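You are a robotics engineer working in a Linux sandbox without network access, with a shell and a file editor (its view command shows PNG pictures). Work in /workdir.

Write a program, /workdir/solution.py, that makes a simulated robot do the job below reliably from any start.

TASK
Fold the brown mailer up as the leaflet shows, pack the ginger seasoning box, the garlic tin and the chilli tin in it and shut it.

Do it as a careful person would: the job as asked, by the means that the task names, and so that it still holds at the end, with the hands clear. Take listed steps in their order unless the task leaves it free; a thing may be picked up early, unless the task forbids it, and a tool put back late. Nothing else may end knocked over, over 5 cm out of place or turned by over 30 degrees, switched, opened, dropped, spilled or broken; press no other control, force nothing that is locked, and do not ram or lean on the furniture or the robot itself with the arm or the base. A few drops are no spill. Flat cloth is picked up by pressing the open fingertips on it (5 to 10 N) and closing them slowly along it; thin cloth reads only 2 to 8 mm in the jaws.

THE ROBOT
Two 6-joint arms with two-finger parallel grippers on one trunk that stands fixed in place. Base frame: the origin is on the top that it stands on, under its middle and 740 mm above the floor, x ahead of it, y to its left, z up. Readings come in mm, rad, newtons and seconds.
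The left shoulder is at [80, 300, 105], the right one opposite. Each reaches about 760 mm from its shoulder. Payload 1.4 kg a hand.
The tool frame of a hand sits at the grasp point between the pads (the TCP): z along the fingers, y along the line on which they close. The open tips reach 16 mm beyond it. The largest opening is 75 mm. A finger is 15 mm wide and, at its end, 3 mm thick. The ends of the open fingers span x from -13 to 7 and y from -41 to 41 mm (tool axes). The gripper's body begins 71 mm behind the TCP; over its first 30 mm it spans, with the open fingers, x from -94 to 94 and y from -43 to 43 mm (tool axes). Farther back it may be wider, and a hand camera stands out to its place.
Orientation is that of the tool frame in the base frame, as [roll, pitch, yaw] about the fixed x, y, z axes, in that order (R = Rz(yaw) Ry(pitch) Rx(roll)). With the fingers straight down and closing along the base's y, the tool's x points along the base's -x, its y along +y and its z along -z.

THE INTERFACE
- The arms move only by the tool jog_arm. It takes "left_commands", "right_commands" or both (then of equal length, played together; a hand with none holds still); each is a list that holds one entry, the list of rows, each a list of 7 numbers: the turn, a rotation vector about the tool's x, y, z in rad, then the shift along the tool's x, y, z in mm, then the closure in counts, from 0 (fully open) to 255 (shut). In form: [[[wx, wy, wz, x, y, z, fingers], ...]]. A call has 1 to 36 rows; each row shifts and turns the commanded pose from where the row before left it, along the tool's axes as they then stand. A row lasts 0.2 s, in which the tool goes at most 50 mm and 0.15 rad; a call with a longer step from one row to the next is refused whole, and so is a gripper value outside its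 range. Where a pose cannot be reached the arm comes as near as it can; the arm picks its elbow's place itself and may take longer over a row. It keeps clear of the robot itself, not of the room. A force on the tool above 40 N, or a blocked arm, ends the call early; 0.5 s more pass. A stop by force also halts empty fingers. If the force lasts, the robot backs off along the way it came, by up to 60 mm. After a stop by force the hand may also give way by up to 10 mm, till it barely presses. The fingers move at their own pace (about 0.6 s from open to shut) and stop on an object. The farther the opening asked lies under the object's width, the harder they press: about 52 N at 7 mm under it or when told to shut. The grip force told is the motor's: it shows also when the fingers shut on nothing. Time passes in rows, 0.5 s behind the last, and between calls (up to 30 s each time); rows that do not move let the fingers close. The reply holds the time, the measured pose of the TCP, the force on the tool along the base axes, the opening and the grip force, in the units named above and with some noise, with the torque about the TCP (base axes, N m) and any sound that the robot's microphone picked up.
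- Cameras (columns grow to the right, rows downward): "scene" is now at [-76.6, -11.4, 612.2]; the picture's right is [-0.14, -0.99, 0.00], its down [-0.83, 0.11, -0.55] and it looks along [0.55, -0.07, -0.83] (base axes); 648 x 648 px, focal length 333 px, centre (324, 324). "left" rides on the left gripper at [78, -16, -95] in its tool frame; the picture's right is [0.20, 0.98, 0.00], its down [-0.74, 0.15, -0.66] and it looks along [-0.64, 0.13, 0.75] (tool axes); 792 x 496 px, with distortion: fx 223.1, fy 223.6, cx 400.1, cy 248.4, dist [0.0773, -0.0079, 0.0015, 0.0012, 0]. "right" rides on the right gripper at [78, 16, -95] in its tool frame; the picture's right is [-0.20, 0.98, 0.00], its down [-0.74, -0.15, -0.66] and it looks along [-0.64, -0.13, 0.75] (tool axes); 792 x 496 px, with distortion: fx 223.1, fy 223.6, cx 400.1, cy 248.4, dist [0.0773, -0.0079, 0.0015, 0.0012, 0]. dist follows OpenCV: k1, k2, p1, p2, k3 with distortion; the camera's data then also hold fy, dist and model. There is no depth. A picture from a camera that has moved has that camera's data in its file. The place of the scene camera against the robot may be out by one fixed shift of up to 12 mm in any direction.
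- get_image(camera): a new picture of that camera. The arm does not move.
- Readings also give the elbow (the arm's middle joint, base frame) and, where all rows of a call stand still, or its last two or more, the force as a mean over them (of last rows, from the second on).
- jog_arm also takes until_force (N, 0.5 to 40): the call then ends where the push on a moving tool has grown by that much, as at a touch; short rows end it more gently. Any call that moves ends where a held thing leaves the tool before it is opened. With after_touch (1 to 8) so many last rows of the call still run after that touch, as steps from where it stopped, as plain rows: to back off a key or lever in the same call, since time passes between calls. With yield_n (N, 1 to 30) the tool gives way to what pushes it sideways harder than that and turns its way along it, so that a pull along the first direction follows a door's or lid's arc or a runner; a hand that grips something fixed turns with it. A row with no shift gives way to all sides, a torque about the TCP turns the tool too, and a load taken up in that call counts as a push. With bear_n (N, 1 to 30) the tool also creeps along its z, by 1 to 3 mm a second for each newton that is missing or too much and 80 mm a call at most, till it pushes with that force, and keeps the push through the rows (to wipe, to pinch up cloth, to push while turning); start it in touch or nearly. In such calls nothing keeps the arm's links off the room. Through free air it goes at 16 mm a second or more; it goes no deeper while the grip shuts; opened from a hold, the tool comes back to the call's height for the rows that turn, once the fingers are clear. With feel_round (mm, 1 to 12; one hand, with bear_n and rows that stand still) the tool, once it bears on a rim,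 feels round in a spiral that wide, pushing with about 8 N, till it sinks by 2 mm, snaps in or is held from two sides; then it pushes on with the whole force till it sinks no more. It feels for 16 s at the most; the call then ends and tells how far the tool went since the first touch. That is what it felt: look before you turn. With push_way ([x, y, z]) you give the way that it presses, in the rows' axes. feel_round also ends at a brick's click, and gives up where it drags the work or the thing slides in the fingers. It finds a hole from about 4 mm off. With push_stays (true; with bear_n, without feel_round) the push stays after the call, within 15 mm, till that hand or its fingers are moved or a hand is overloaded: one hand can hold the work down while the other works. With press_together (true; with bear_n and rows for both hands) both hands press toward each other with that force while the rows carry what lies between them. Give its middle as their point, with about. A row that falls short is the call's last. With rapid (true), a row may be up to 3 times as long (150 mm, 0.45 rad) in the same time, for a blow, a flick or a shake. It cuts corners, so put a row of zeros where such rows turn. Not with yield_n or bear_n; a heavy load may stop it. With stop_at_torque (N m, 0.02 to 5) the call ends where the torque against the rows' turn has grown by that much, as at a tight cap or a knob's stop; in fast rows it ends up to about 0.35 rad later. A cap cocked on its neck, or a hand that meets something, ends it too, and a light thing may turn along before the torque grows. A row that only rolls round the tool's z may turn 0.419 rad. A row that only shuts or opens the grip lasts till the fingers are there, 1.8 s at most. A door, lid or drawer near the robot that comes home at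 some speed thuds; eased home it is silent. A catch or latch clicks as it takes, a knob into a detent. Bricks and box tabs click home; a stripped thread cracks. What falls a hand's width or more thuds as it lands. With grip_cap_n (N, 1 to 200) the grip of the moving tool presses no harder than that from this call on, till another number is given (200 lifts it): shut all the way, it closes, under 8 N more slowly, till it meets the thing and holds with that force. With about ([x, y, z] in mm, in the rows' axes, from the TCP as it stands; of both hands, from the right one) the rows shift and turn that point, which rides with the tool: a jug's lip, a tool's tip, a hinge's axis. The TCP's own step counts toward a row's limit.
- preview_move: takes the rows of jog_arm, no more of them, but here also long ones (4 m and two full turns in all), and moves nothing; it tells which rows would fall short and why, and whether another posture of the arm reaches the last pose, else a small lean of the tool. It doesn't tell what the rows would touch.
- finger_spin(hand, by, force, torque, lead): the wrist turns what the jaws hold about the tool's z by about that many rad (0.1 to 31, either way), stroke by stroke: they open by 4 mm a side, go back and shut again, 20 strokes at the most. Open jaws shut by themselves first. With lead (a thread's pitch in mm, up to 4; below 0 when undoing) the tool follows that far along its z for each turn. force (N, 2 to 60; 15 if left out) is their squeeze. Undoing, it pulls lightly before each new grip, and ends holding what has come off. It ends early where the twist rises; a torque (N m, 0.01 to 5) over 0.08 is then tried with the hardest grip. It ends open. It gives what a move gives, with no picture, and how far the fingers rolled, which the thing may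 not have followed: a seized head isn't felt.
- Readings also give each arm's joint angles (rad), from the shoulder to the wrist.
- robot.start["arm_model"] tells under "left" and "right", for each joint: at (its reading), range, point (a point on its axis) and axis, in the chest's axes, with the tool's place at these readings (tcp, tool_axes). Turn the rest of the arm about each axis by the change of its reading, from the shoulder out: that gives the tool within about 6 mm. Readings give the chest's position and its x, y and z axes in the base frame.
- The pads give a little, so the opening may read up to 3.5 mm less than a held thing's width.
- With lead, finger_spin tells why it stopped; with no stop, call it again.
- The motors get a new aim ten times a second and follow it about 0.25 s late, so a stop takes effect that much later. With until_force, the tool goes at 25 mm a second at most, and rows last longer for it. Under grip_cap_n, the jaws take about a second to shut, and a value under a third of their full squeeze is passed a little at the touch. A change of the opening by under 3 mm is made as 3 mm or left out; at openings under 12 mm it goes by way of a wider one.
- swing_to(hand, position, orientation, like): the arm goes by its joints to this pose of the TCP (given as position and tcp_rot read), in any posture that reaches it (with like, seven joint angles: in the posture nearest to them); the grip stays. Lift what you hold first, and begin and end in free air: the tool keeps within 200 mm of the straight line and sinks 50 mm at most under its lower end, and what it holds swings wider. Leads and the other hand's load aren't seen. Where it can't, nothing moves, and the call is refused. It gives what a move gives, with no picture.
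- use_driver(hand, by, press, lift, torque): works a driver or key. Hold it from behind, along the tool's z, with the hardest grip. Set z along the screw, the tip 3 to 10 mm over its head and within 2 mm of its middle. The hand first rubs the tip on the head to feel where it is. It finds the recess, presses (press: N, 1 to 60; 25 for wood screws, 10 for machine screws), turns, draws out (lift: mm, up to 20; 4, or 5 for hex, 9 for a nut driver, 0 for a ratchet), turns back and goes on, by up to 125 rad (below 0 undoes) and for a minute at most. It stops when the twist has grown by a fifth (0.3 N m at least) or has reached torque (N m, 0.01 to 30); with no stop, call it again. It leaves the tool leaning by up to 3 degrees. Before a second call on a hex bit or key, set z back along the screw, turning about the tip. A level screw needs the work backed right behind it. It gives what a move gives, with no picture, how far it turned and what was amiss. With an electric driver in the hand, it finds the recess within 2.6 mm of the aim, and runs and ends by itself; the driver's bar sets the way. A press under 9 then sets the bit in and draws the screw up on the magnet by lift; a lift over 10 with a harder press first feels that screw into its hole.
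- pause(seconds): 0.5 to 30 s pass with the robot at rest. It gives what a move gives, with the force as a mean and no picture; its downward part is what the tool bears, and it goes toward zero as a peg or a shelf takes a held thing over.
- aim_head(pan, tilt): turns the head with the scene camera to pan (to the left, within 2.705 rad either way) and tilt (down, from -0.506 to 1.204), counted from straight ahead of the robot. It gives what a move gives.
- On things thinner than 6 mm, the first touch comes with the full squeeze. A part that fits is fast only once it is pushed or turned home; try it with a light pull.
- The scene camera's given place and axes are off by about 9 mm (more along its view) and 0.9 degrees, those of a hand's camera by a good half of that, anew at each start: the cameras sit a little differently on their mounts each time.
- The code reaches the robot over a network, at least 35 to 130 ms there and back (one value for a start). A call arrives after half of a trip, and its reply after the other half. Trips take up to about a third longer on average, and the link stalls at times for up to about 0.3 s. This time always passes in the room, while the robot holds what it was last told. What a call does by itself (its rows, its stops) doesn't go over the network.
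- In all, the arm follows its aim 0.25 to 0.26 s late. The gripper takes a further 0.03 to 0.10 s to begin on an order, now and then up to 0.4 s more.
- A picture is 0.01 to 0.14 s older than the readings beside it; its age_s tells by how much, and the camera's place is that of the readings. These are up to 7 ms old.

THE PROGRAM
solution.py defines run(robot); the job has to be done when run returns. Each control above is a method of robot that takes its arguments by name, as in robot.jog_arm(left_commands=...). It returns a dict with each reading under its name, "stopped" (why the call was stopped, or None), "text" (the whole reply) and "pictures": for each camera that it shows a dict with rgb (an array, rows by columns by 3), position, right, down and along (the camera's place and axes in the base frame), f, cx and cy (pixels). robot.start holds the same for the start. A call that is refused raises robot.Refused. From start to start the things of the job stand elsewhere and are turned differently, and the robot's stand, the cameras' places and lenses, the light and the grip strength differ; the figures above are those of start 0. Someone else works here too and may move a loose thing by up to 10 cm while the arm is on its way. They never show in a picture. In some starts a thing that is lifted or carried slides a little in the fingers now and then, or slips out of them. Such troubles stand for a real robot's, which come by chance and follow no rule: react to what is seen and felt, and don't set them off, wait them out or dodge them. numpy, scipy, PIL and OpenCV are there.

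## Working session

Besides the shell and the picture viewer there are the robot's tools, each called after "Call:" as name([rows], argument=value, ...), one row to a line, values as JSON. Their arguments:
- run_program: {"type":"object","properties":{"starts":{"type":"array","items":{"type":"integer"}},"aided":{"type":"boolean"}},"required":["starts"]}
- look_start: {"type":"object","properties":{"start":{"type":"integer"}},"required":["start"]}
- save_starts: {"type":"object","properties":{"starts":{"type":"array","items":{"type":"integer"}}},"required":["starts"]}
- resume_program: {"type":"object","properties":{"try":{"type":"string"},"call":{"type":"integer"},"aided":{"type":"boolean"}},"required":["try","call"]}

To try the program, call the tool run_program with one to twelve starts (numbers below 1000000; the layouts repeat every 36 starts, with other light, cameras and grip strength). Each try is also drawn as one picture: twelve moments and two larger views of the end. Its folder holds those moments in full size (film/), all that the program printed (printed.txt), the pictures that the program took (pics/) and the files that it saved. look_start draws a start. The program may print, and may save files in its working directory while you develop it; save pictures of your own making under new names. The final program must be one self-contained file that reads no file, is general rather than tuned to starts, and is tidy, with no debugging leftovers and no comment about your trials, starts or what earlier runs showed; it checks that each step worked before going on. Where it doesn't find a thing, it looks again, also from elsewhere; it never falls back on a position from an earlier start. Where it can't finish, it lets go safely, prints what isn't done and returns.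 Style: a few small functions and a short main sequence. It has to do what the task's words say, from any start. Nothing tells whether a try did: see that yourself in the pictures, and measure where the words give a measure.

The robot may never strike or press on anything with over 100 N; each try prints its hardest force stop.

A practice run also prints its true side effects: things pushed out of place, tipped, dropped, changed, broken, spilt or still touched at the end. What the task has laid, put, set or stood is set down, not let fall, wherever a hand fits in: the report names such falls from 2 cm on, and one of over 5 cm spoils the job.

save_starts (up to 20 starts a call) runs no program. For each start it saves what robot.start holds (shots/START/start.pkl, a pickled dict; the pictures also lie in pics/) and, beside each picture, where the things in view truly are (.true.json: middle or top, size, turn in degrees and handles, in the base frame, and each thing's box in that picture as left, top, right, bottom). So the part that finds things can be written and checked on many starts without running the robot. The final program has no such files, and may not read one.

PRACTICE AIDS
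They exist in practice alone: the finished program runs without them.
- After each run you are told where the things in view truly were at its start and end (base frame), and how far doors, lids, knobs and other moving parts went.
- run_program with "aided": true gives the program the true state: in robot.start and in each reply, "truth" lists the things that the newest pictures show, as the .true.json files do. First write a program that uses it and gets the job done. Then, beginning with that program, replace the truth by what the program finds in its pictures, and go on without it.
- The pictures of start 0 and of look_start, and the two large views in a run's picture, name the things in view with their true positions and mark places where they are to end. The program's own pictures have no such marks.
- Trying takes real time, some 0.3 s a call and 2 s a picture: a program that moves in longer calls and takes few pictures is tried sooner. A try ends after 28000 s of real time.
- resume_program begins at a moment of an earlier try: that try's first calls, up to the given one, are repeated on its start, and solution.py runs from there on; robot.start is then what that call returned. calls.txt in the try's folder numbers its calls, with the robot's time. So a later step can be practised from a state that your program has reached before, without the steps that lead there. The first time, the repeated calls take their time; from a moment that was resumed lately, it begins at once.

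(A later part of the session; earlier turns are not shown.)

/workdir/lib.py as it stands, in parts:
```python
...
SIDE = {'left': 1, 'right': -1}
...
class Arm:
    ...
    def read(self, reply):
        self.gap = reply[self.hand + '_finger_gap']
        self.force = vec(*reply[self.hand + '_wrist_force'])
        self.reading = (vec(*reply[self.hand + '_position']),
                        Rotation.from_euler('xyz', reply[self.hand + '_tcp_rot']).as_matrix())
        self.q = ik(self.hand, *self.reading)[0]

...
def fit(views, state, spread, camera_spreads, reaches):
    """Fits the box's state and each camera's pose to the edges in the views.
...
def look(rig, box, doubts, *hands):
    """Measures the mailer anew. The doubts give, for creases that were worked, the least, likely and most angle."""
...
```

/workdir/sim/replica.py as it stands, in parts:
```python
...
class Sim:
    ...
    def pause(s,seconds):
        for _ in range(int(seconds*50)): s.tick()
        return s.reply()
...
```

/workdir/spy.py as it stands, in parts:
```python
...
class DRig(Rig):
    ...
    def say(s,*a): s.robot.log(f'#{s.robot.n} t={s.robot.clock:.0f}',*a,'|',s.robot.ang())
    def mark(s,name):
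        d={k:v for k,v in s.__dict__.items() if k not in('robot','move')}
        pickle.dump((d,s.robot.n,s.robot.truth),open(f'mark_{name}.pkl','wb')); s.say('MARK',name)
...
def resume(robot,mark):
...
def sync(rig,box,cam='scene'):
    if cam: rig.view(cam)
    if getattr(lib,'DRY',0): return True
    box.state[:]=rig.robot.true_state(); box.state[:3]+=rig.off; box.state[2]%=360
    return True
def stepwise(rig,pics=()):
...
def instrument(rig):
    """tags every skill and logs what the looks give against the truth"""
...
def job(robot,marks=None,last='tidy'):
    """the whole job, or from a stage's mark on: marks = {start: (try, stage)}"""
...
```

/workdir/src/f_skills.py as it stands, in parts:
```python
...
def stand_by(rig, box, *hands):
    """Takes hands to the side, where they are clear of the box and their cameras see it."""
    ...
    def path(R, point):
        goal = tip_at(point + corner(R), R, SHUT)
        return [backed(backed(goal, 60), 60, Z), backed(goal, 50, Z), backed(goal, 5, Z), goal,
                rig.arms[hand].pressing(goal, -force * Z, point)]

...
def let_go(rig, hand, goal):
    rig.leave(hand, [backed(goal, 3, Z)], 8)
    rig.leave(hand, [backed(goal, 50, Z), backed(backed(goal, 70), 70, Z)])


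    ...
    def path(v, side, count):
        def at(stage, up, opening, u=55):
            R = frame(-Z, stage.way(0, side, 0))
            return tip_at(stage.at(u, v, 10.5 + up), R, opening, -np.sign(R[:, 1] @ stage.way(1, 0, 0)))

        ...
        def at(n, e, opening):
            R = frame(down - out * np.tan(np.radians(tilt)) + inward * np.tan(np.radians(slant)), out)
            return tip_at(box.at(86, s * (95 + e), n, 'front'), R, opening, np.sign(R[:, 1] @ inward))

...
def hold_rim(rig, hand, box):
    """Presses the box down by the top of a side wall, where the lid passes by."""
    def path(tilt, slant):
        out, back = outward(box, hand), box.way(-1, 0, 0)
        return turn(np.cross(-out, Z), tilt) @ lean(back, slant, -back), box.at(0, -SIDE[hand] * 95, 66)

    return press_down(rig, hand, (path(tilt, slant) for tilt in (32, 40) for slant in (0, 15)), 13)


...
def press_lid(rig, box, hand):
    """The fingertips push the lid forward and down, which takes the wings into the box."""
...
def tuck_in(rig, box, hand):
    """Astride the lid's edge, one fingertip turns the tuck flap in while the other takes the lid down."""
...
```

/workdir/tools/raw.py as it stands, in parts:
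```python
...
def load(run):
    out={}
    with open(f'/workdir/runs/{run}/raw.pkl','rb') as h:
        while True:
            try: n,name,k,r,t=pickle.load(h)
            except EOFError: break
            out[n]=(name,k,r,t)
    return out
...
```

View /workdir/out/a.png

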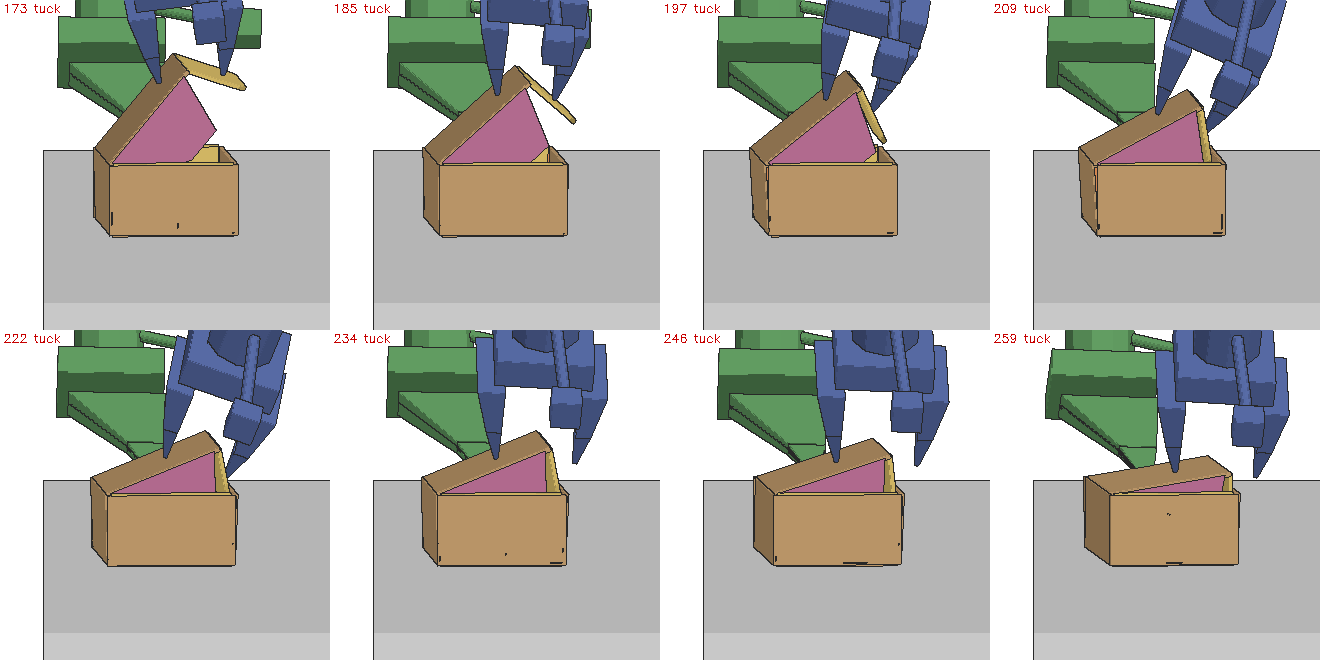

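```bash
cd /workdir && python3 - <<'E'
p='src/f_skills.py'; s=open(p).read()
s=s.replace("box.at(0, -SIDE[hand] * 95, 66)","box.at(0, -SIDE[hand] * 96, 66)").replace("for tilt in (32, 40) for slant in (0, 15)), 13)","for tilt in (42, 32) for slant in (0, 15)), 12)")
open(p,'w').write(s)
E
python3 tools/build.py; cat > solution.py <<'E'
import sys; sys.path.insert(0,'/workdir')
from spy import *
@guarded
def closing(robot):
    rig=resume(robot,'/workdir/runs/045_start20/mark_wingright.pkl'); box=rig.box; rig.scene_error=np.zeros(3),np.eye(3); sync(rig,box)
    view=rig.view('scene'); place,axes=view.place,view.axes
    rig.say(fit([view],box.state,np.zeros(19),(9,0.9),(20,10,6,4,3))[1]); rig.scene_error=view.place-place,view.axes@axes.T
    instrument(rig); stepwise(rig,range(1,60))
    try:
        holder=lib.hold_rim(rig,'right',box); look(rig,box,{}); rig.mark('held')
        lib.press_lid(rig,box,'left'); lib.stand_by(rig,box,'left'); look(rig,box,{'lid':(-10,44,80)},'left'); rig.mark('lowered')
        if box['lid']>25:
            lib.tuck_in(rig,box,'left'); lib.stand_by(rig,box,'left'); look(rig,box,{'lid':(20,88,100),'tuck':(55,90,100)},'left')
        let_go(rig,'right',holder); lib.stand_by(rig,box,'right')
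        rig.mark('shut'); rig.robot.pause(seconds=10); look(rig,box,{},'left','right')
    except Failed as why: rig.say('FAILED',why); rig.mark('failed')
def run(robot):
    closing(robot) if START==20 else job(robot)
E
cat tools/kin.py | head -60; python3 tools/kin.py 20 16 0
```

```text
"""whole job on an ideal robot with ideal vision: kin.py layouts...  (records the swept poses)"""
import sys,os,pickle,time,traceback
sys.path.insert(0,'/workdir'); sys.path.insert(0,'/workdir/sim')
import lib
from lib import *
import selfcol
np.set_printoptions(precision=1,suppress=True,linewidth=200)
L=pickle.load(open('/workdir/sim/layouts.pkl','rb'))
W=SimpleNamespace()
class Fake:
    class Refused(Exception): pass
    def __init__(s,S):
        s.start=pickle.load(open(f'/workdir/shots/{S}/start.pkl','rb')); s.t=0; s.n=0
        s.P={h:[np.array(s.start[h+'_position']),Rotation.from_euler('xyz',s.start[h+'_tcp_rot']).as_matrix(),75] for h in HANDS}
    def out(s,text=''):
        r=dict(text=text,stopped=None,clock=s.t); s.n+=1
        for h,(p,R,g) in s.P.items():
            r[h+'_position']=list(p); r[h+'_tcp_rot']=list(Rotation.from_matrix(R).as_euler('xyz')); r[h+'_wrist_force']=[0,0,0]; r[h+'_joint angles']=[0]*7
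            r[h+'_finger_gap']=max(g,49 if h=='left' and W.tag[-1] in('pick','put') else 58 if W.tag[-1]=='lever' else 0)
        return r
    def jog_arm(s,**k):
        s.t+=0.7; R={h:k.get(h+'_commands',[[]])[0] for h in HANDS}
        for i in range(max(map(len,R.values()))):
            s.t+=.2
            for h in HANDS:
                if not R[h]: continue
                row=R[h][i]; assert np.linalg.norm(row[:3])<0.15 and np.linalg.norm(row[3:6])<50,('long row',row)
                p,A,g=s.P[h]; p=p+A@row[3:6]; A=A@rot(row[:3]); g=75*(1-row[6]/255); s.P[h]=[p,A,g]
                W.poses.append((W.tag[1:],h,p,A,g,W.rig.box.state.copy() if W.rig.box else None))
                if i%2==0:
                    b=selfcol.body_gap(h,p,A)
                    if b<W.worst.get((W.tag[-1],h),8): W.worst[W.tag[-1],h]=b
            if i%2==0:
                b=selfcol.hand_gap(s.P['left'][:2],s.P['right'][:2])
                if b<W.worst.get((W.tag[-1],'both'),8): W.worst[W.tag[-1],'both']=b
        return s.out('click' if W.tag[-1]=='roll_side' else '')
    def preview_move(s,**k): s.n+=1; return selfcol.preview(s.P,k)
    def __getattr__(s,n): return lambda **k:s.out()
def tagged(name):
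    f=getattr(lib,name)
    def g(*a,**k):
        W.tag=W.tag+(name,); old=W.tag[:-1]
        r=f(*a,**k); W.tag=old
        if name=='drag_board': W.shift=W.shift+a[2]-a[1][0]
        return r
    setattr(lib,name,g)
for n in 'get_ready make_room lay_out raise_walls roll_sides pack fold_flaps shut tidy calibrate lever carry fold_back grip_front slide_front release_front fold_front_ear fold_back_ear raise_back roll_side fold_tuck fold_wing lower_lid brace tuck_in press_lid pick put drag_board push_right hold let_go look_down stand_by'.split():
    if hasattr(lib,n): tagged(n)
def thing(n): return [x for k,x in W.T.items() if n in k][0]
def view(s,c): W.rig=s; s.robot.n+=1; W.pics+=1; return SimpleNamespace(camera=c,place=np.zeros(3),axes=np.eye(3))
Rig.view=view
_init=Rig.__init__
def init(s,r): _init(s,r); W.rig=s
Rig.__init__=init
lib.fit=lambda views,state,*a:(state,1,300)
lib.adjust=lambda *a:0
lib.measure=lambda views,box,*a:(box.state,1)
lib.find_blank=lambda v:Box(*W.T['brown mailer']['centre'][:2],(W.T['brown mailer']['yaw']+90)%360-180)
lib.find_table_edge=lambda v:min((335,385,435),key=lambda e:abs(e-W.edge))
def goods(v,n,floor=8):
20 The mailer is folded, packed and shut.
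    () sim 776 calls 503 pics 85 cpu 11 {}
16 The mailer is folded, packed and shut.
    () sim 837 calls 566 pics 92 cpu 14 {('hold', 'right'): 7}
0 The mailer is folded, packed and shut.
    () sim 844 calls 563 pics 92 cpu 14 {}
```

Call:
resume_program(try="045_start20", call=407, aided=true)

```text
start 20: the program ran to its end; ended at 1091 s after 103 calls; force stops 0; side effects: none; picture: runs/049_start20/film.png
truly, at the start (base frame, mm): brown mailer middle [246.0, 115.0, 2.0], turned 105.0 degrees; ginger seasoning box middle [297.0, 403.0, 17.0], turned 33.0 degrees; brown mailer inside top [243.0, 114.0, 3.0], turned 105.0 degrees; garlic tin middle [248.0, 478.0, 17.0], turned 33.0 degrees; chilli tin middle [199.0, 553.0, 17.0], turned 33.0 degrees; brown mailer right front ear middle [300.0, 253.0, 2.0], turned to -0.0 degrees (shut 90.0, open 0.0); brown mailer front wall middle [331.0, 137.0, 2.0], turned to 0.0 degrees (shut 90.0, open 0.0); brown mailer right outer wall middle [213.0, 241.0, 2.0], turned to -0.0 degrees (shut 90.0, open 0.0); brown mailer right wall top middle [204.0, 274.0, 2.0], turned to 0.0 degrees (shut 90.0, open 0.0); brown mailer right inner wall middle [196.0, 307.0, 2.0], turned to 0.0 degrees (shut 90.0, open 0.0); white prep board middle [248.0, 478.0, 4.0], turned 33.0 degrees; brown mailer left inner wall middle [297.0, -78.0, 2.0], turned to 0.0 degrees (shut 90.0, open 0.0); brown mailer left wall top middle [288.0, -44.0, 2.0], turned to 0.0 degrees (shut 90.0, open 0.0); brown mailer left front ear middle [361.0, 21.0, 2.0], turned to -0.0 degrees (shut 90.0, open 0.0); brown mailer right back ear middle [132.0, 209.0, 2.0], turned to 0.0 degrees (shut 90.0, open 0.0); brown mailer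 left outer wall middle [280.0, -11.0, 2.0], turned to -0.0 degrees (shut 90.0, open 0.0)
truly, at the end (base frame, mm): brown mailer left wall top middle [274.0, 114.0, 65.0], turned to 89.3 degrees (shut 90.0, open 0.0); brown mailer right wall top middle [281.0, -77.0, 65.0], turned to 87.2 degrees (shut 90.0, open 0.0); brown mailer left outer wall middle [274.0, 117.0, 33.0], turned to 89.6 degrees (shut 90.0, open 0.0); brown mailer right outer wall middle [281.0, -80.0, 33.0], turned to 89.6 degrees (shut 90.0, open 0.0); brown mailer left inner wall middle [274.0, 110.0, 34.0], turned to 90.0 degrees (shut 90.0, open 0.0); brown mailer left lid wing middle [275.0, 103.0, 39.0], turned to 95.8 degrees (shut 90.0, open 0.0); brown mailer right inner wall middle [280.0, -73.0, 34.0], turned to 92.1 degrees (shut 90.0, open 0.0); brown mailer right lid wing middle [281.0, -67.0, 39.0], turned to 94.1 degrees (shut 90.0, open 0.0); white prep board middle [251.0, 480.0, 4.0], turned 34.0 degrees; brown mailer lid middle [277.0, 19.0, 62.0], turned to 91.2 degrees (shut 90.0, open 0.0); brown mailer front wall middle [220.0, 17.0, 33.0], turned to 89.2 degrees (shut 90.0, open 0.0); brown mailer tuck flap middle [223.0, 17.0, 32.0], turned to 88.4 degrees (shut 90.0, open 0.0); brown mailer back wall middle [333.0, 21.0, 33.0], turned to 91.1 degrees (shut 90.0, open 0.0)
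truly, parts that move: brown mailer right front ear turns from 90 (shut) to 0 (open) degrees: -0 at the start, -0 to -0 on the way, -0 at the end; brown mailer front wall turns from 90 (shut) to 0 (open) degrees: 0 at the start, 0 to 89.8 on the way, 89.2 at the end; brown mailer right outer wall turns from 90 (shut) to 0 (open) degrees: -0 at the start, -0 to 90.4 on the way, 89.6 at the end; brown mailer right wall top turns from 90 (shut) to 0 (open) degrees: 0 at the start, 0 to 87.2 on the way, 87.2 at the end; brown mailer right inner wall turns from 90 (shut) to 0 (open) degrees: 0 at the start, 0 to 92.1 on the way, 92.1 at the end; brown mailer left inner wall turns from 90 (shut) to 0 (open) degrees: 0 at the start, 0 to 90 on the way, 90 at the end; brown mailer left wall top turns from 90 (shut) to 0 (open) degrees: 0 at the start, 0 to 89.4 on the way, 89.3 at the end; brown mailer left front ear turns from 90 (shut) to 0 (open) degrees: -0 at the start, -0 to -0 on the way, -0 at the end
```

```bash
cd /workdir; cat > tools/l.sh <<'E'
#!/bin/bash
# l.sh RUN_START [from-pattern] [to-pattern] : compact log
f=$(ls -d /workdir/runs/0${1%_*}_start${1#*_} 2>/dev/null || ls -d /workdir/runs/${1%_*}_start${1#*_})/log.txt
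grep -v TEXT $f | sed -n "/${2:-.}/,/${3:-NEVER}/p" | sed -E 's/ (fe|be|ou|to|in)[+-][=?](8[6-9]|9[0-3])//g; s/ (fr|ba)[=?](89|90|91)//g' | cut -c1-${W:-190}
E
chmod +x tools/l.sh; tools/l.sh 49_20
```

```text
#409 t=841 0.9006849315068494 | T(276,17,2)183 li=-4 tu=60 wi+=94 wi-=96
#412 hold_rim R(287,-121,170) e(2,-1,-1) F(-1,0,0) g0  | T(276,17,2)183 li=-4 tu=60 wi+=94 wi-=96
#413 hold_rim R(283,-80,116) e(0,0,0) F(1,-1,0) g0  | T(276,17,2)183 li=-4 tu=60 wi+=94 wi-=96
#415 hold_rim R(282,-81,70) e(-1,0,-1) F(1,0,1) g0  | T(276,17,2)183 li=-4 tu=60 wi+=94 wi-=96
#417 hold_rim R(282,-81,65) e(-1,-1,-1) F(0,0,1) g0  | T(276,17,2)183 li=-4 tu=60 wi+=94 wi-=96
#419 hold_rim R(283,-82,60) e(-3,12,14) F(-1,-1,14) g0  | T(276,17,2)183 li=-4 tu=60 wi+=94 wi-=96
#421 t=851 LOOK s25 0.93 d(2,-1,0)  | T(276,17,2)183 li=-4 tu=60 wi+=94 wi-=96
#421 t=851 MARK held | T(276,17,2)183 li=-4 tu=60 wi+=94 wi-=96
#424 press_lid L(363,18,199) e(0,-3,0) F(-3,2,-2) g0  | T(276,17,2)183 li=-4 tu=60 wi+=94 wi-=96
#425 press_lid L(362,19,158) e(-1,-2,-2) F(3,-1,1) g0  | T(276,17,2)183 li=-4 tu=60 wi+=94 wi-=96
#427 press_lid L(340,19,159) e(1,-1,-1) F(0,1,-2) g0  | T(276,17,2)183 tu=60 wi+=94 wi-=96
#429 press_lid L(326,17,158) e(3,-2,-1) F(1,0,0) g0  | T(275,18,2)183 li=6 tu=60 wi+=94 wi-=96
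#431 press_lid L(313,16,156) e(5,-2,0) F(3,0,2) g0  | T(275,18,2)183 li=13 tu=60 wi+=94 wi-=96
#433 press_lid L(301,15,151) e(8,-3,1) F(4,0,2) g0  | T(275,18,2)183 li=21 tu=60 wi+=94 wi-=96
#435 press_lid L(286,14,142) e(7,-3,1) F(3,-1,3) g0  | T(275,18,2)183 li=32 tu=60 wi+=94 wi-=96
#437 press_lid L(273,13,132) e(6,-3,1) F(3,0,2) g0  | T(275,18,2)183 li=43 tu=60 wi+=94 wi-=96
#439 press_lid L(261,13,120) e(5,-2,2) F(3,0,2) g0  | T(275,18,2)183 li=54 tu=60 wi+=94 wi-=96
#441 press_lid L(253,12,105) e(4,-3,1) F(2,-1,1) g0  | T(275,18,2)183 li=65 tu=60 wi+=94 wi-=96
#443 press_lid L(247,12,90) e(4,-3,1) F(2,-1,1) g0  | T(275,18,2)183 li=76 tu=60 wi+=94 wi-=96
#445 press_lid L(261,10,116) e(4,-4,0) F(-1,1,0) g0  | T(275,18,2)183 li=57 tu=60 wi+=94 wi-=96
#447 press_lid L(282,13,140) e(2,-3,-1) F(-2,0,-1) g0  | T(275,18,2)183 li=46 tu=60 wi+=94 wi-=96
#449 press_lid L(286,12,194) e(2,-4,0) F(-1,1,-1) g0  | T(275,18,2)183 li=46 tu=60 wi+=94 wi-=96
#455 t=931 LOOK s25 0.92 d(1,-1,0) li:45/46 | T(275,18,2)183 li=46 tu=60 wi+=94 wi-=96
#455 t=931 MARK lowered | T(275,18,2)183 li=46 tu=60 wi+=94 wi-=96
#458 tuck_in L(246,12,180) e(1,-3,0) F(-1,2,-2) g60  | T(275,18,2)183 li=46 tu=60 wi+=94 wi-=96
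#459 tuck_in L(244,15,135) e(-1,-1,-1) F(1,-1,1) g60  | T(275,18,2)183 li=46 tu=60 wi+=94 wi-=96
#461 tuck_in L(244,14,135) e(-1,-1,0) F(2,-2,1) g60  | T(275,18,2)183 li=46 tu=60 wi+=94 wi-=96
#462 tuck_in L(244,14,136) e(0,-1,0) F(0,-1,0) g60  | T(275,18,2)183 li=46 tu=60 wi+=94 wi-=96
#464 tuck_in L(246,17,119) e(-2,2,0) F(-1,-1,1) g51  | T(275,18,2)183 li=50 tu=78 wi+=94 wi-=96
#467 tuck_in L(250,17,115) e(-5,1,0) F(-2,-1,2) g45  | T(275,18,2)183 li=53 tu=91 wi+=94 wi-=96
#470 tuck_in L(254,18,108) e(-7,1,-1) F(-1,0,2) g40  | T(276,18,2)182 li=58 tu=106 wi+=94 wi-=96
#473 tuck_in L(249,18,94) e(-6,2,-2) F(-2,0,2) g40  | T(277,18,2)182 li=67 tu=106 wi+=94 wi-=96
#476 tuck_in L(249,17,81) e(-3,1,0) F(-3,1,1) g48  | T(278,18,2)182 li=72 tu=104 wi+=94 wi-=96
#480 tuck_in L(240,14,89) e(7,-1,1) F(0,0,1) g69  | T(278,19,2)182 li=70 tu=103 wi+=94 wi-=96
#483 tuck_in L(226,13,85) e(10,-3,2) F(2,-1,1) g69  | T(277,19,2)182 li=75 tu=101 wi+=94 wi-=96
#486 tuck_in L(214,13,75) e(9,-2,1) F(2,-1,1) g69  | T(277,19,2)182 li=84 tu=95 wi+=94 wi-=96
#489 tuck_in L(207,15,64) e(9,-5,4) F(1,2,10) g69  | T(277,19,2)182 li=91 tu=88 wi+=94 wi-=96
#491 tuck_in L(210,10,73) e(6,-3,1) F(0,-1,-1) g69  | T(277,19,2)182 li=91 tu=88 wi+=94 wi-=96
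#493 tuck_in L(210,12,143) e(4,-1,1) F(-2,1,-1) g69  | T(277,19,2)182 li=91 tu=88 wi+=94 wi-=96
#498 t=1070 LOOK s25 0.85 d(2,1,0) li:92/91 tu:86/88 | T(277,19,2)182 li=91 tu=88 wi+=94 wi-=96
#499 wing R(284,-82,69) e(1,-1,0) F(0,0,-1) g0  | T(277,19,2)182 li=91 tu=88 wi+=94 wi-=96
#501 wing R(286,-80,116) e(3,1,0) F(0,-1,-2) g0  | T(277,19,2)182 li=91 tu=88 wi+=94 wi-=96
#503 wing R(292,-127,186) e(6,0,-2) F(-2,0,-1) g0  | T(277,19,2)182 li=91 tu=88 wi+=94 wi-=96
#506 t=1080 MARK shut | T(277,19,2)182 li=91 tu=88 wi+=94 wi-=96
#510 t=1090 LOOK s25 0.80 d(1,0,0)  | T(277,19,2)182 li=91 tu=88 wi+=94 wi-=96
```

```bash
cd /workdir && grep TEXT runs/049_start20/log.txt | cut -c1-200 | head
```

```text
(no output)
```

View /workdir/runs/049_start20/film.png

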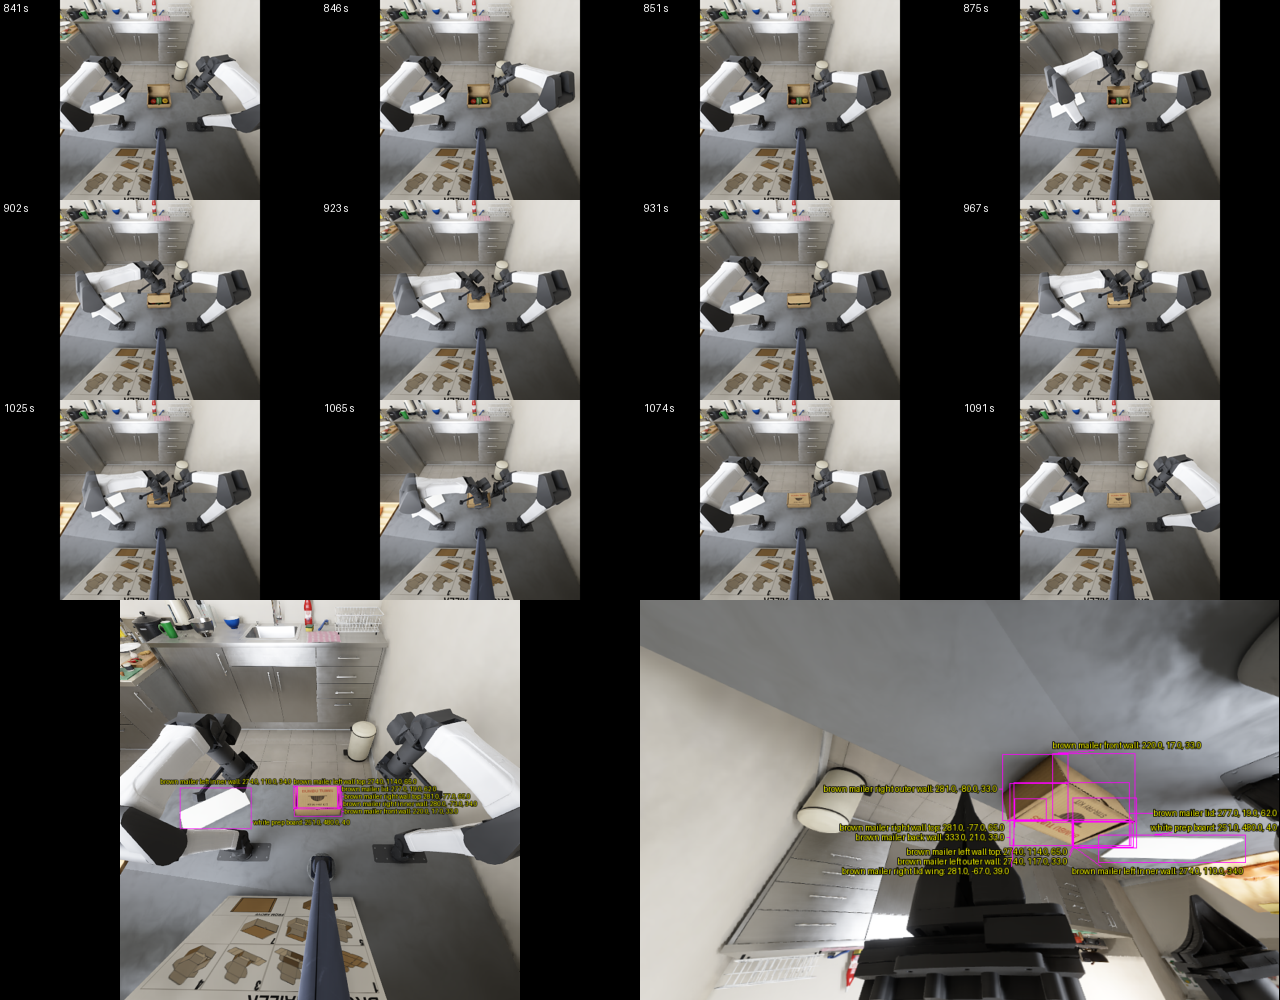

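```bash
cd /workdir && W=170 tools/l.sh 48_53 | grep -v "^#[0-9]* lever" | head -70
```

```text
#3 ready L(310,301,288) e(-1,1,-1) F(0,-1,2) g75 R(310,-303,287) e(-1,-2,-1) F(0,1,1) g75  | T(231,-241,2)33 
#67 t=71 CAL [ 230.4 -241.7   33.2] [-0.  -0.3  0.8  0.5 -0.2 -0.1 -0.2  0.4  1.   3.2  4.   4.1  0.2  0.4  0.2] [-0.3  0.1  0.1  0.7 -1.   4.6  0.2 -0.4  1.   6.5 -2.1 -
#67 t=71 MARK make_room | T(231,-241,2)33 
#68 FIND find_table_edge  384.0 gi(318,42,17)84 ga(229,52,17)84 ch(139,62,17)84 B(229,52,4)84
#69 FIND find_goods garlic ('(226,52,8)', 180) gi(318,42,17)84 ga(229,52,17)84 ch(139,62,17)84 B(229,52,4)84
#73 FIND find_board  ('(230,52,8)', 174) gi(318,42,17)84 ga(229,52,17)84 ch(139,62,17)84 B(229,52,4)84
#76 drag_board L(229,53,77) e(-1,1,-1) F(-2,2,0) g75  | T(231,-241,2)33 
#77 drag_board L(229,53,12) e(-1,1,-1) F(1,0,1) g75  | T(231,-241,2)33 
#78 drag_board L(230,55,5) e(-7,2,8) F(0,3,24) g75  | T(231,-241,2)33 
#79 drag_board L(302,250,8) e(-19,-16,10) F(-4,-10,25) g74  | T(231,-241,2)33 
#80 drag_board L(308,267,9) e(-26,-16,10) F(-2,-6,20) g74  | T(231,-241,2)33 
#81 drag_board L(309,267,9) e(-32,-16,11) F(-6,-7,17) g74  | T(231,-241,2)33 
#82 drag_board L(310,265,78) e(1,-2,0) F(0,0,-1) g75  | T(231,-241,2)33 
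#86 FIND find_board  None gi(393,252,17)84 ga(304,262,17)84 ch(214,272,17)84 B(304,262,4)84
#90 FIND find_board  None gi(393,252,17)84 ga(304,262,17)84 ch(214,272,17)84 B(304,262,4)84
#94 FIND find_board  None gi(393,252,17)84 ga(304,262,17)84 ch(214,272,17)84 B(304,262,4)84
#98 FIND find_board  None gi(393,252,17)84 ga(304,262,17)84 ch(214,272,17)84 B(304,262,4)84
#102 FIND find_board  None gi(393,252,17)84 ga(304,262,17)84 ch(214,272,17)84 B(304,262,4)84
#106 FIND find_board  ('(306,268,8)', 176) gi(393,252,17)84 ga(304,262,17)84 ch(214,272,17)84 B(304,262,4)84
#108 make_room L(310,301,287) e(-1,0,-1) F(-1,1,-2) g75  | T(231,-241,2)33 
#108 t=110 MARK lay_out | T(231,-241,2)33 
#123 t=136 LOOK s25 0.95 d(1,-1,0) fr:20/20 | T(231,-241,2)33 fr=20
#134 t=152 LOOK s25 0.91 d(1,0,1) fr:31/31 | T(230,-243,2)33 fr=31
#145 t=168 LOOK s25 0.90 d(1,-1,0) fr:53/53 | T(228,-247,2)34 fr=53
#148 carry R(313,-227,81) e(1,0,0) F(-3,0,0) g59  | T(228,-247,2)34 fr=53
#149 carry R(310,-228,11) e(-1,0,0) F(-1,0,1) g59  | T(228,-247,2)34 fr=53
#150 carry R(291,-239,12) e(0,1,2) F(0,1,2) g2  | T(227,-246,2)34
#152 carry R(224,-36,13) e(0,1,1) F(1,-1,8) g2  | T(282,-69,2)179
#153 carry R(196,-37,111) e(-3,0,0) F(0,0,-1) g61  | T(292,-70,2)179 fr=53
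#155 t=193 LOOK s25 0.95 d(0,1,0) fr:54/53 | T(292,-70,2)179 fr=53
#158 lay_out L(312,301,289) e(0,1,1) F(-1,0,0) g75 R(308,-302,288) e(-4,-1,0) F(1,1,2) g75  | T(292,-70,2)179 fr=53
#203 t=257 CAL [291.3 -69.9 178.8] [-0.1  0.  -0.1  1.2 -0.4 -0.3 -0.2  0.6  0.1  3.   3.8  2.8  0.2  0.4  0.2] [-0.3  0.3 -0.1  0.9 -0.9  4.6  0.2 -0.6  1.1  6.5 -2.   0
#203 t=257 MARK raise_walls | T(292,-70,2)179 fr=53
#217 t=281 LOOK s25 0.92 d(0,0,0) in-:8/7 | T(292,-68,2)179 fr?53 in-=7
#230 t=302 LOOK s25 0.91 d(-1,-1,0) in-:12/10 | T(293,-67,2)179 fr?53 in-=10
#243 t=327 LOOK s25 0.89 d(0,0,0) in+:21/20 | T(292,-69,2)179 fr?53 in+=20 in-=10
#246 fold_back R(234,-124,111) e(-2,-1,0) F(0,1,0) g0  | T(292,-69,2)179 fr=53 in+=20 in-=10
#247 fold_back R(264,-93,14) e(-2,0,1) F(0,0,1) g0  | T(292,-69,2)179 fr=53 in+=20 in-?10
#248 fold_back R(258,-98,0) e(23,28,26) F(-8,-7,28) g0  | T(293,-68,2)179 fr=53 in+=20 in-?10
#250 fold_back L(441,103,77) e(0,1,0) F(-3,-1,2) g70  | T(293,-68,2)179 fr=53 in+=20 in-=10
#251 fold_back L(436,4,16) e(-3,1,-1) F(0,0,0) g70  | T(293,-68,2)179 fr=53 in+?20 in-?10 wi-=2
#252 fold_back L(314,19,81) e(5,2,1) F(2,0,0) g19  | T(294,-68,2)179 fr=53 ba=109 li=4 in+?20 in-?10 wi-=4
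#253 fold_back L(328,18,86) e(15,1,3) F(0,0,1) g2  | T(294,-68,2)179 fr=53 ba=106 li=-3 in+?20 in-?10 wi-=-2
#254 fold_back L(318,17,83) e(21,0,7) F(1,5,6) g2  | T(294,-68,2)179 fr=53 ba=113 li=-8 in+?20 in-?10 wi-=-7
#255 fold_back L(316,18,81) e(16,-4,12) F(0,5,11) g2  | T(294,-68,2)179 fr=53 ba=116 li=-10 in+?20 in-?10 wi-=-8
#256 fold_back R(269,-93,15) e(2,0,4) F(0,1,-1) g0  | T(293,-68,2)179 fr=53 ba=116 li=-10 in+?20 in-?10 wi-=-8
#257 fold_back R(235,-124,133) e(4,4,6) F(0,0,0) g0  | T(290,-69,2)178 fr?53 ba=114 li=-9 in+?20 in-=10 wi-=-7
#260 fold_back L(283,18,60) e(14,-20,28) F(-4,6,16) g2  | T(284,-71,2)176 fr=52 ba=137 li=-14 in+=20 be-=-2 in-=10 wi-=-14
#261 fold_back L(278,18,52) e(20,-28,37) F(-2,1,15) g3  | T(284,-71,2)176 fr=52 ba=142 li=-11 in+=20 be-=-11 in-=10 wi-=-17
#262 fold_back L(275,19,48) e(22,-33,40) F(-5,4,19) g3  | T(284,-72,2)176 fr=52 ba=145 li=-14 in+=20 be-=-18 in-=10 wi-=-17
#263 fold_back L(273,20,45) e(25,-38,43) F(-5,6,21) g3  | T(284,-72,2)176 fr=52 ba=147 li=-16 in+=20 be-=-23 in-=10 wi-=-17
#264 fold_back L(272,21,42) e(29,-43,47) F(-1,0,19) g3  | T(284,-72,2)176 fr=52 ba=149 li=-18 in+=20 be-=-28 in-=10 wi-=-18
#265 fold_back L(271,22,40) e(34,-49,51) F(0,-2,20) g3  | T(284,-72,2)176 fr=52 ba=150 li=-20 in+=20 be-=-33 in-=10 wi-=-18
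#266 fold_back L(269,23,35) e(31,-48,47) F(1,-5,12) g3  | T(285,-71,2)176 fr=52 ba=156 li=-26 in+=20 be-=-56 in-=10 wi-=-19
#267 fold_back L(346,18,90) e(1,2,-1) F(-2,0,-1) g2  | T(310,-75,5)184 t2 fr=52 ba=101 li=-7 in+=20 be-=-27 ou-=2 in-=10 wi-=-3
#268 fold_back L(355,120,91) e(5,1,0) F(-2,0,-2) g50  | T(309,-75,2)184 fr?52 ba?101 li=-8 in+=20 be-=-27 in-=10 wi-=-5
#272 t=393 LOOK s25 0.90 d(-1,-1,0) ba:92/101 li:-9/-8 be+:-30/-27 be-:-28/-27 | T(309,-75,2)184 fr?52 ba?101 li?-8 be+=-27 in+=20 be-?-27 in-=10 wi-=-5
#274 grip_front L(200,-29,117) e(-1,2,-2) F(0,1,0) g40  | T(309,-75,2)184 fr=52 li=-8 be+?-27 in+=20 be-?-27 in-?10 wi-=-5
#275 grip_front L(225,-27,31) e(0,2,-1) F(0,0,1) g40  | T(309,-75,2)184 fr=52 li=-8 be+?-27 in+=20 be-=-27 in-=10 wi-=-5
#276 grip_front L(225,-29,31) e(0,1,-1) F(0,1,0) g2  | T(309,-76,2)184 fr=52 li=-8 be+?-27 in+=20 be-=-27 in-=10 wi-=-5
#277 grip_front L(196,-14,31) e(-2,1,-1) F(0,-3,0) g2  | T(277,-68,2)180 fr=52 li=-8 be+?-27 in+=20 be-=-27 in-=10 wi-=-5
#278 tilt_front L(213,-13,36) e(9,-17,12) F(-2,0,12) g2  | T(279,-69,2)180 fr=77 li=-8 be+?-27 in+=20 be-=-27 in-=10 wi-=-5
#279 t=409 LOOK s25 0.91 d(-1,1,0)  | T(279,-69,2)180 fr=77 li=-8 be+?-27 in+=20 be-=-27 in-=10 wi-=-5
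#282 fold_front_ear R(186,-200,95) e(-1,-2,1) F(1,1,1) g0  | T(279,-69,2)180 fr=77 li?-8 be+?-27 in+=20 be-=-27 in-=10 wi-?-5
#286 fold_front_ear R(227,-134,34) e(2,-1,1) F(0,-1,-1) g27  | T(284,-65,2)182 fr=76 ba=88 li?-8 fe+=154 be+=-27 in+=20 be-=-27 in-?10 wi-?-5
#287 fold_front_ear R(240,-171,118) e(2,2,2) F(0,1,-1) g58  | T(284,-65,2)182 fr=76 ba=88 li?-8 be+?-27 in+=20 be-=-27 in-?10 wi-?-5
#291 t=445 LOOK s25 0.82 d(0,0,0) fe+:92/92 | T(284,-65,2)182 fr=76 ba=88 li=-8 be+?-27 in+=20 be-=-27 in-=11 wi-=-5
#294 fold_back_ear R(390,-241,54) e(1,-1,0) F(-2,1,0) g0  | T(284,-65,2)182 fr=76 ba=88 li?-8 be+=-27 in+=20 be-=-27 in-=11 wi-?-5
#296 fold_back_ear R(315,-125,19) e(-3,1,0) F(-1,0,0) g0  | T(284,-65,2)182 fr=76 ba=80 li=-8 be+=142 in+=20 be-=-27 in-?11 wi-?-5
#297 fold_back_ear R(315,-252,55) e(4,-1,0) F(-2,1,0) g0  | T(284,-65,2)182 fr=76 ba=78 li?-8 be+=83 in+=20 be-=-27 in-=11 wi-?-5
```

```bash
cd /workdir && W=175 tools/l.sh 48_53 'MARK roll_sides' | grep -v "^#[0-9]* roll_side" | head -60
```

```text
#334 t=550 MARK roll_sides | T(280,-67,2)180 fr=77 ba=74 li=-9 be+=83 in+=20 be-=81 in-=11 wi-?-5
#337 raise_back L(399,130,112) e(1,2,-1) F(-2,0,0) g0  | T(280,-67,2)180 fr=77 ba=74 li?-9 be+=83 in+=20 be-=81 in-=11 wi-=-5
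#338 raise_back L(339,31,105) e(7,0,-1) F(4,2,2) g0  | T(280,-67,2)180 t1 fr=78 ba=92 be+=83 in+?20 be-=81 in-?11
#339 raise_back L(395,113,90) e(1,1,-1) F(1,-1,-1) g0  | T(280,-67,2)180 fr=77 ba=92 li=-8 be+=83 in+=20 be-=81 in-=11 wi-=-4
#343 t=565 LOOK s25 0.81 d(-1,0,0) ba:92/92 | T(280,-67,2)180 fr=77 ba=92 li=-8 be+=83 in+=20 be-=81 in-=11 wi-?-4
#344 tilt_front R(221,-121,38) e(7,10,8) F(0,-2,10) g2  | T(280,-67,2)180 fr=88 ba=92 li=-8 be+=83 in+=20 be-=81 in-=11 wi-?-4
#345 t=569 LOOK s25 0.87 d(-1,1,0)  | T(280,-67,2)180 fr=88 ba=92 li=-8 be+=83 in+=20 be-=81 in-=11 wi-?-4
#361 t=615 RESULT roll_side True gi(556,177,-731)166t180 ga(591,219,-731)82t180 ch(1419,641,-731)107t180 B(304,262,4)84 | T(281,-70,2)179 ba=88 li=-10 be+=83 in+?20 wi-=-7
#365 t=618 LOOK s25 0.84 d(-1,0,0) ou-:90/90 | T(281,-70,2)179 ba=88 li=-10 be+=83 in+=20 wi-?-7
#366 release_front R(225,-119,132) e(3,2,2) F(-1,0,0) g40  | T(280,-70,2)179 ba=88 li=-10 be+=83 in+=20 wi-?-7
#369 t=625 LOOK s25 0.87 d(-1,0,0) fr:89/89 | T(280,-70,2)179 ba?88 li=-10 be+=83 in+=20 wi-=-7
#371 grip_front L(219,-19,134) e(-2,-2,-1) F(-1,1,-1) g40  | T(280,-70,2)179 ba=88 li=-10 be+?83 in+=20 wi-=-7
#372 grip_front L(221,-18,40) e(-1,0,0) F(0,0,0) g40  | T(280,-70,2)179 ba=88 li=-10 be+=83 in+=20 wi-=-7
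#373 grip_front L(221,-18,39) e(-1,0,-1) F(0,0,0) g2  | T(278,-70,2)180 ba=88 li=-10 be+=83 in+=20 wi-=-7
#374 grip_front L(220,52,39) e(-1,0,-1) F(2,-2,0) g2  | T(277,0,2)181 ba=88 li=-10 be+=83 in+=20 wi-=-7
#375 tilt_front L(220,54,36) e(6,-13,8) F(-1,0,17) g2  | T(277,0,2)180 ba=88 li=-10 be+=83 in+=20 wi-=-7
#376 tilt_front L(220,54,36) e(6,-13,8) F(-1,1,17) g2  | T(277,0,2)180 ba=88 li=-10 be+=83 in+=20 wi-=-7
#377 t=636 LOOK s25 0.88 d(-1,0,1)  | T(277,0,2)180 ba=88 li=-10 be+=83 in+=20 wi-=-7
#393 t=683 RESULT roll_side True gi(556,177,-731)166t180 ga(591,219,-731)82t180 ch(1419,641,-731)107t180 B(304,262,4)84 | T(282,2,3)182 t1 li=-11 to+=85 in+=94 wi-?-7
#397 t=686 LOOK s25 0.80 d(-1,-1,0) ou+:90/90 to+:91/85 | T(282,2,3)182 t1 li=-11 to+=85 in+=94 wi-=-7
#398 release_front L(225,47,130) e(3,-4,0) F(-2,1,-1) g40  | T(280,2,2)182 li=-10 to+=85 in+=94 wi-=-7
#401 t=692 LOOK s25 0.78 d(-1,0,0) fr:90/90 to+:92/85 | T(280,2,2)182 li=-10 to+=85 in+=94 wi-=-7
#401 t=692 MARK pack | T(280,2,2)182 li=-10 to+=85 in+=94 wi-=-7
#405 FIND find_goods ginger None gi(556,177,-731)166t180 ga(591,219,-731)82t180 ch(1419,641,-731)107t180 B(304,262,4)84
#406 FIND find_goods ginger None gi(556,177,-731)166t180 ga(591,219,-731)82t180 ch(1419,641,-731)107t180 B(304,262,4)84
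#410 FIND find_goods ginger None gi(556,177,-731)166t180 ga(591,219,-731)82t180 ch(1419,641,-731)107t180 B(304,262,4)84
#414 FIND find_goods ginger None gi(556,177,-731)166t180 ga(591,219,-731)82t180 ch(1419,641,-731)107t180 B(304,262,4)84
#418 FIND find_goods ginger None gi(556,177,-731)166t180 ga(591,219,-731)82t180 ch(1419,641,-731)107t180 B(304,262,4)84
#422 FIND find_goods ginger None gi(556,177,-731)166t180 ga(591,219,-731)82t180 ch(1419,641,-731)107t180 B(304,262,4)84
#426 FIND find_goods ginger None gi(556,177,-731)166t180 ga(591,219,-731)82t180 ch(1419,641,-731)107t180 B(304,262,4)84
#431 FIND find_goods ginger None gi(556,177,-731)166t180 ga(591,219,-731)82t180 ch(1419,641,-731)107t180 B(304,262,4)84
#431 t=718 FAILED the ginger is not to be seen | T(150,-117,2)154 li=-10 to+=85 in+=94 wi-=-6
#431 t=718 MARK failed | T(150,-117,2)154 li=-10 to+=85 in+=94 wi-=-6
```

```bash
cd /workdir && cat > tools/things.py <<'E'
"""things.py RUN_START : calls at which goods/board/box truth changed, and sounds"""
import sys,pickle,glob,numpy as np
n,s=sys.argv[1].split('_'); f=open(f'/workdir/runs/{int(n):03d}_start{s}/raw.pkl','rb'); last={}
while True:
    try: i,name,k,r,_=pickle.load(f)
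    except EOFError: break
    o=''
    for t in r.get('truth') or []:
        if any(w in t['name'] for w in('ginger','garlic','chilli','board')):
            c=np.array(t['centre']); key=t['name'][:3]
            if key not in last or np.linalg.norm(c-last[key][0])>6 or abs(t['tilt']-last[key][1])>3: o+=f" {key}{tuple(int(x) for x in c)}y{t['yaw']:.0f}t{t['tilt']}"; last[key]=(c,t['tilt'])
    h=[l[:80] for l in r['text'].split('\n') if 'heard' in l]
    if o or h or r.get('stopped'): print(i,name,o,*h,(r.get('stopped') or '')[:70])
E
python3 tools/things.py 48_53; W=150 tools/l.sh 48_53 '^#297' 'MARK roll_sides' | head -30
```

```text
1 preview_move  gin(318, 42, 17)y84t0 gar(229, 52, 17)y84t0 chi(139, 62, 17)y84t0 whi(229, 52, 4)y84t0 
79 jog_arm  gin(388, 235, 16)y84t0 gar(298, 244, 16)y84t0 chi(209, 253, 17)y84t0 whi(299, 244, 4)y84t0 
80 jog_arm  gin(393, 252, 16)y84t0 gar(304, 262, 17)y84t0 chi(214, 271, 17)y84t0 whi(304, 262, 4)y84t0 
251 jog_arm  gin(556, 177, -731)y166t180 gar(591, 219, -731)y82t180 chi(1273, 590, -730)y-168t179 heard: thud, thud, thud, thud 
252 jog_arm  chi(1419, 641, -731)y107t180 
358 jog_arm  heard: click, click 
390 jog_arm  heard: click, click 
#297 fold_back_ear R(315,-252,55) e(4,-1,0) F(-2,1,0) g0  | T(284,-65,2)182 fr=76 ba=78 li?-8 be+=83 in+=20 be-=-27 in-=11 wi-?-5
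#301 t=469 LOOK s25 0.86 d(0,1,0) ba:79/78 be+:82/83 | T(284,-65,2)182 fr=76 ba=78 li=-9 be+=83 in+=20 be-=-27 in-=11 wi-=-5
#302 release_front L(215,-16,129) e(0,-1,0) F(0,1,-1) g40  | T(289,-65,2)181 fr=54 ba=79 li=-9 be+?83 in+=20 be-=-24 in-=11 wi-=-5
#305 t=477 LOOK s25 0.96 d(-1,0,0) fr:54/54 | T(289,-65,2)181 fr=54 ba?79 li?-9 be+=83 in+=20 be-=-24 in-=11 wi-=-5
#307 grip_front R(185,-120,122) e(-1,-1,2) F(1,0,1) g40  | T(289,-65,2)181 fr=54 ba=79 li=-9 be+=83 in+=20 be-?-24 in-=11 wi-?-5
#308 grip_front R(209,-120,32) e(0,-2,-1) F(0,-1,1) g40  | T(289,-65,2)181 fr=54 ba=79 li=-9 be+=83 in+=20 be-?-24 in-=11 wi-?-5
#309 grip_front R(209,-118,33) e(0,0,0) F(1,-2,0) g2  | T(288,-64,2)181 fr=53 ba=79 li=-9 be+=83 in+=20 be-?-24 in-=11 wi-?-5
#310 grip_front R(198,-118,35) e(0,1,2) F(1,1,-1) g2  | T(277,-63,2)181 t1 fr=52 ba=79 li=-9 be+=83 in+=20 be-?-24 in-=11 wi-?-5
#311 tilt_front R(212,-119,36) e(11,15,11) F(-1,0,6) g2  | T(277,-63,2)181 fr=77 ba=79 li=-9 be+=83 in+=20 be-?-24 in-=11 wi-?-5
#312 t=491 LOOK s25 0.92 d(-1,0,0)  | T(277,-63,2)181 fr=77 ba=79 li=-9 be+=83 in+=20 be-?-24 in-=11 wi-?-5
#315 fold_front_ear L(182,67,92) e(-1,1,-1) F(1,-1,1) g0  | T(277,-63,2)181 fr=77 ba=79 li=-9 be+=83 in+=20 be-?-24 in-=11 wi-?-5
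#319 fold_front_ear L(221,5,32) e(1,4,-1) F(0,1,1) g27  | T(281,-67,2)179 fr=77 ba=80 li?-9 be+=83 in+=20 fe-=156 be-=-24 in-=11 wi-=-5
#320 fold_front_ear L(234,38,117) e(1,-3,0) F(0,0,-1) g61  | T(281,-67,2)179 fr=77 ba=80 li?-9 be+=83 in+=20 be-=-24 in-=11 wi-=-5
#324 t=527 LOOK s25 0.85 d(-1,0,0) fe-:89/93 | T(281,-67,2)179 fr=77 ba=80 li=-9 be+=83 in+=20 be-=-24 in-=11 wi-?-5
#327 fold_back_ear L(380,114,49) e(-1,1,1) F(-2,0,1) g0  | T(280,-67,2)179 fr=77 ba=80 li?-9 be+=83 in+=20 be-=-24 in-=11 wi-=-5
#329 fold_back_ear L(312,-5,21) e(-3,1,-2) F(-2,2,0) g0  | T(280,-67,2)179 fr=77 ba=74 li=-9 be+=83 in+?20 be-=139 in-=11 wi-=-5
#330 fold_back_ear L(311,120,60) e(7,1,0) F(0,-1,-1) g0  | T(280,-67,2)180 fr=77 ba=74 li?-9 be+=83 in+=20 be-=81 in-=11 wi-=-5
#334 t=550 LOOK s25 0.83 d(0,0,-1) ba:74/74 be-:79/81 | T(280,-67,2)180 fr=77 ba=74 li=-9 be+=83 in+=20 be-=81 in-=11 wi-?-5
#334 t=550 MARK roll_sides | T(280,-67,2)180 fr=77 ba=74 li=-9 be+=83 in+=20 be-=81 in-=11 wi-?-5
```

```bash
cd /workdir && sed -n 60,120p tools/kin.py; for s in 63 52; do echo == $s; python3 tools/things.py 48_$s; done; ls tools
```

```text
def goods(v,n,floor=8):
    p=vec(*thing(n)['centre'][:2],0)+W.shift+floor*Z
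    return None if v.camera=='scene' and p[1]>400 else (p,thing('ginger')['yaw'])
lib.find_goods=goods
lib.find_board=lambda v,near:(vec(*thing('garlic')['centre'][:2],8)+W.shift,thing('ginger')['yaw']+90)
def go(S):
    W.T=L[S]['T']; W.edge=L[S]['edge']; W.tag=('',); W.shift=np.zeros(3); W.poses=[]; W.worst={}; W.pics=0
    f=Fake(S); t=time.time(); print(S,end=' ')
    try: lib.run(f)
    except Exception: print(traceback.format_exc()[-900:])
    print('   ',W.tag[1:],'sim',round(f.t),'calls',f.n,'pics',W.pics,'cpu',round(time.time()-t),{k:round(v) for k,v in W.worst.items()},flush=True)
if __name__=='__main__':
    for S in sys.argv[1:]:
        go(int(S)); pickle.dump(W.poses,open(f'/tmp/poses{S}.pkl','wb'))
== 63
1 preview_move  gin(323, 103, 17)y75t0 gar(236, 126, 17)y75t0 chi(149, 149, 17)y75t0 whi(236, 126, 4)y75t0 
81 jog_arm  gin(377, 242, 16)y75t0 gar(290, 265, 17)y75t0 chi(203, 288, 17)y75t0 whi(290, 266, 4)y75t0 
82 jog_arm  gin(385, 257, 17)y75t0 gar(298, 280, 17)y75t0 chi(211, 303, 17)y75t0 whi(298, 281, 4)y75t0 
83 jog_arm  gin(390, 263, 17)y74t0 gar(303, 287, 17)y75t0 chi(216, 311, 17)y75t0 whi(303, 288, 4)y75t0 
359 jog_arm  heard: click, click 
391 jog_arm  heard: click, click 
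417 jog_arm  gin(393, 263, 45)y75t0 
421 jog_arm  gin(287, 171, 46)y2t1 
422 jog_arm  gin(293, -4, 88)y2t1 
423 jog_arm  gin(291, -1, 74)y2t1 
427 jog_arm  gin(295, -1, 70)y1t19 stopped in row 4 (left hand): the force on the tool passed its limit a
430 jog_arm  gin(284, 8, 24)y3t90 
454 jog_arm  gar(303, 287, 45)y75t0 
456 jog_arm  gar(293, 59, 47)y-23t1 
== 52
1 preview_move  gin(216, 158, 17)y92t0 gar(126, 155, 17)y92t0 chi(36, 152, 17)y92t0 whi(126, 155, 4)y92t0 
84 jog_arm  gar(127, 147, 33)y112t72 
85 jog_arm  gar(127, 143, 33)y180t90 
86 jog_arm  gin(351, 216, 16)y87t0 gar(263, 211, 33)y166t88 chi(171, 226, 17)y87t0 whi(261, 221, 4)y87t0 
87 jog_arm  gin(360, 225, 16)y86t0 gar(272, 222, 33)y167t88 chi(181, 238, 17)y86t0 whi(271, 231, 4)y86t0 
102 jog_arm  gin(359, 238, 16)y85t0 gar(270, 236, 33)y-173t90 chi(179, 252, 17)y85t0 whi(269, 245, 4)y85t0 
116 jog_arm  gin(345, 243, 16)y86t0 gar(260, 240, 33)y14t90 chi(166, 255, 17)y86t0 whi(255, 250, 4)y86t0 
build.py
cam.py
crop.py
dry.py
kin.py
l.sh
l2.sh
lg.sh
m1.py
mont.py
raw.py
side.py
things.py
top.py
tv.py
txt.py
v.py
```

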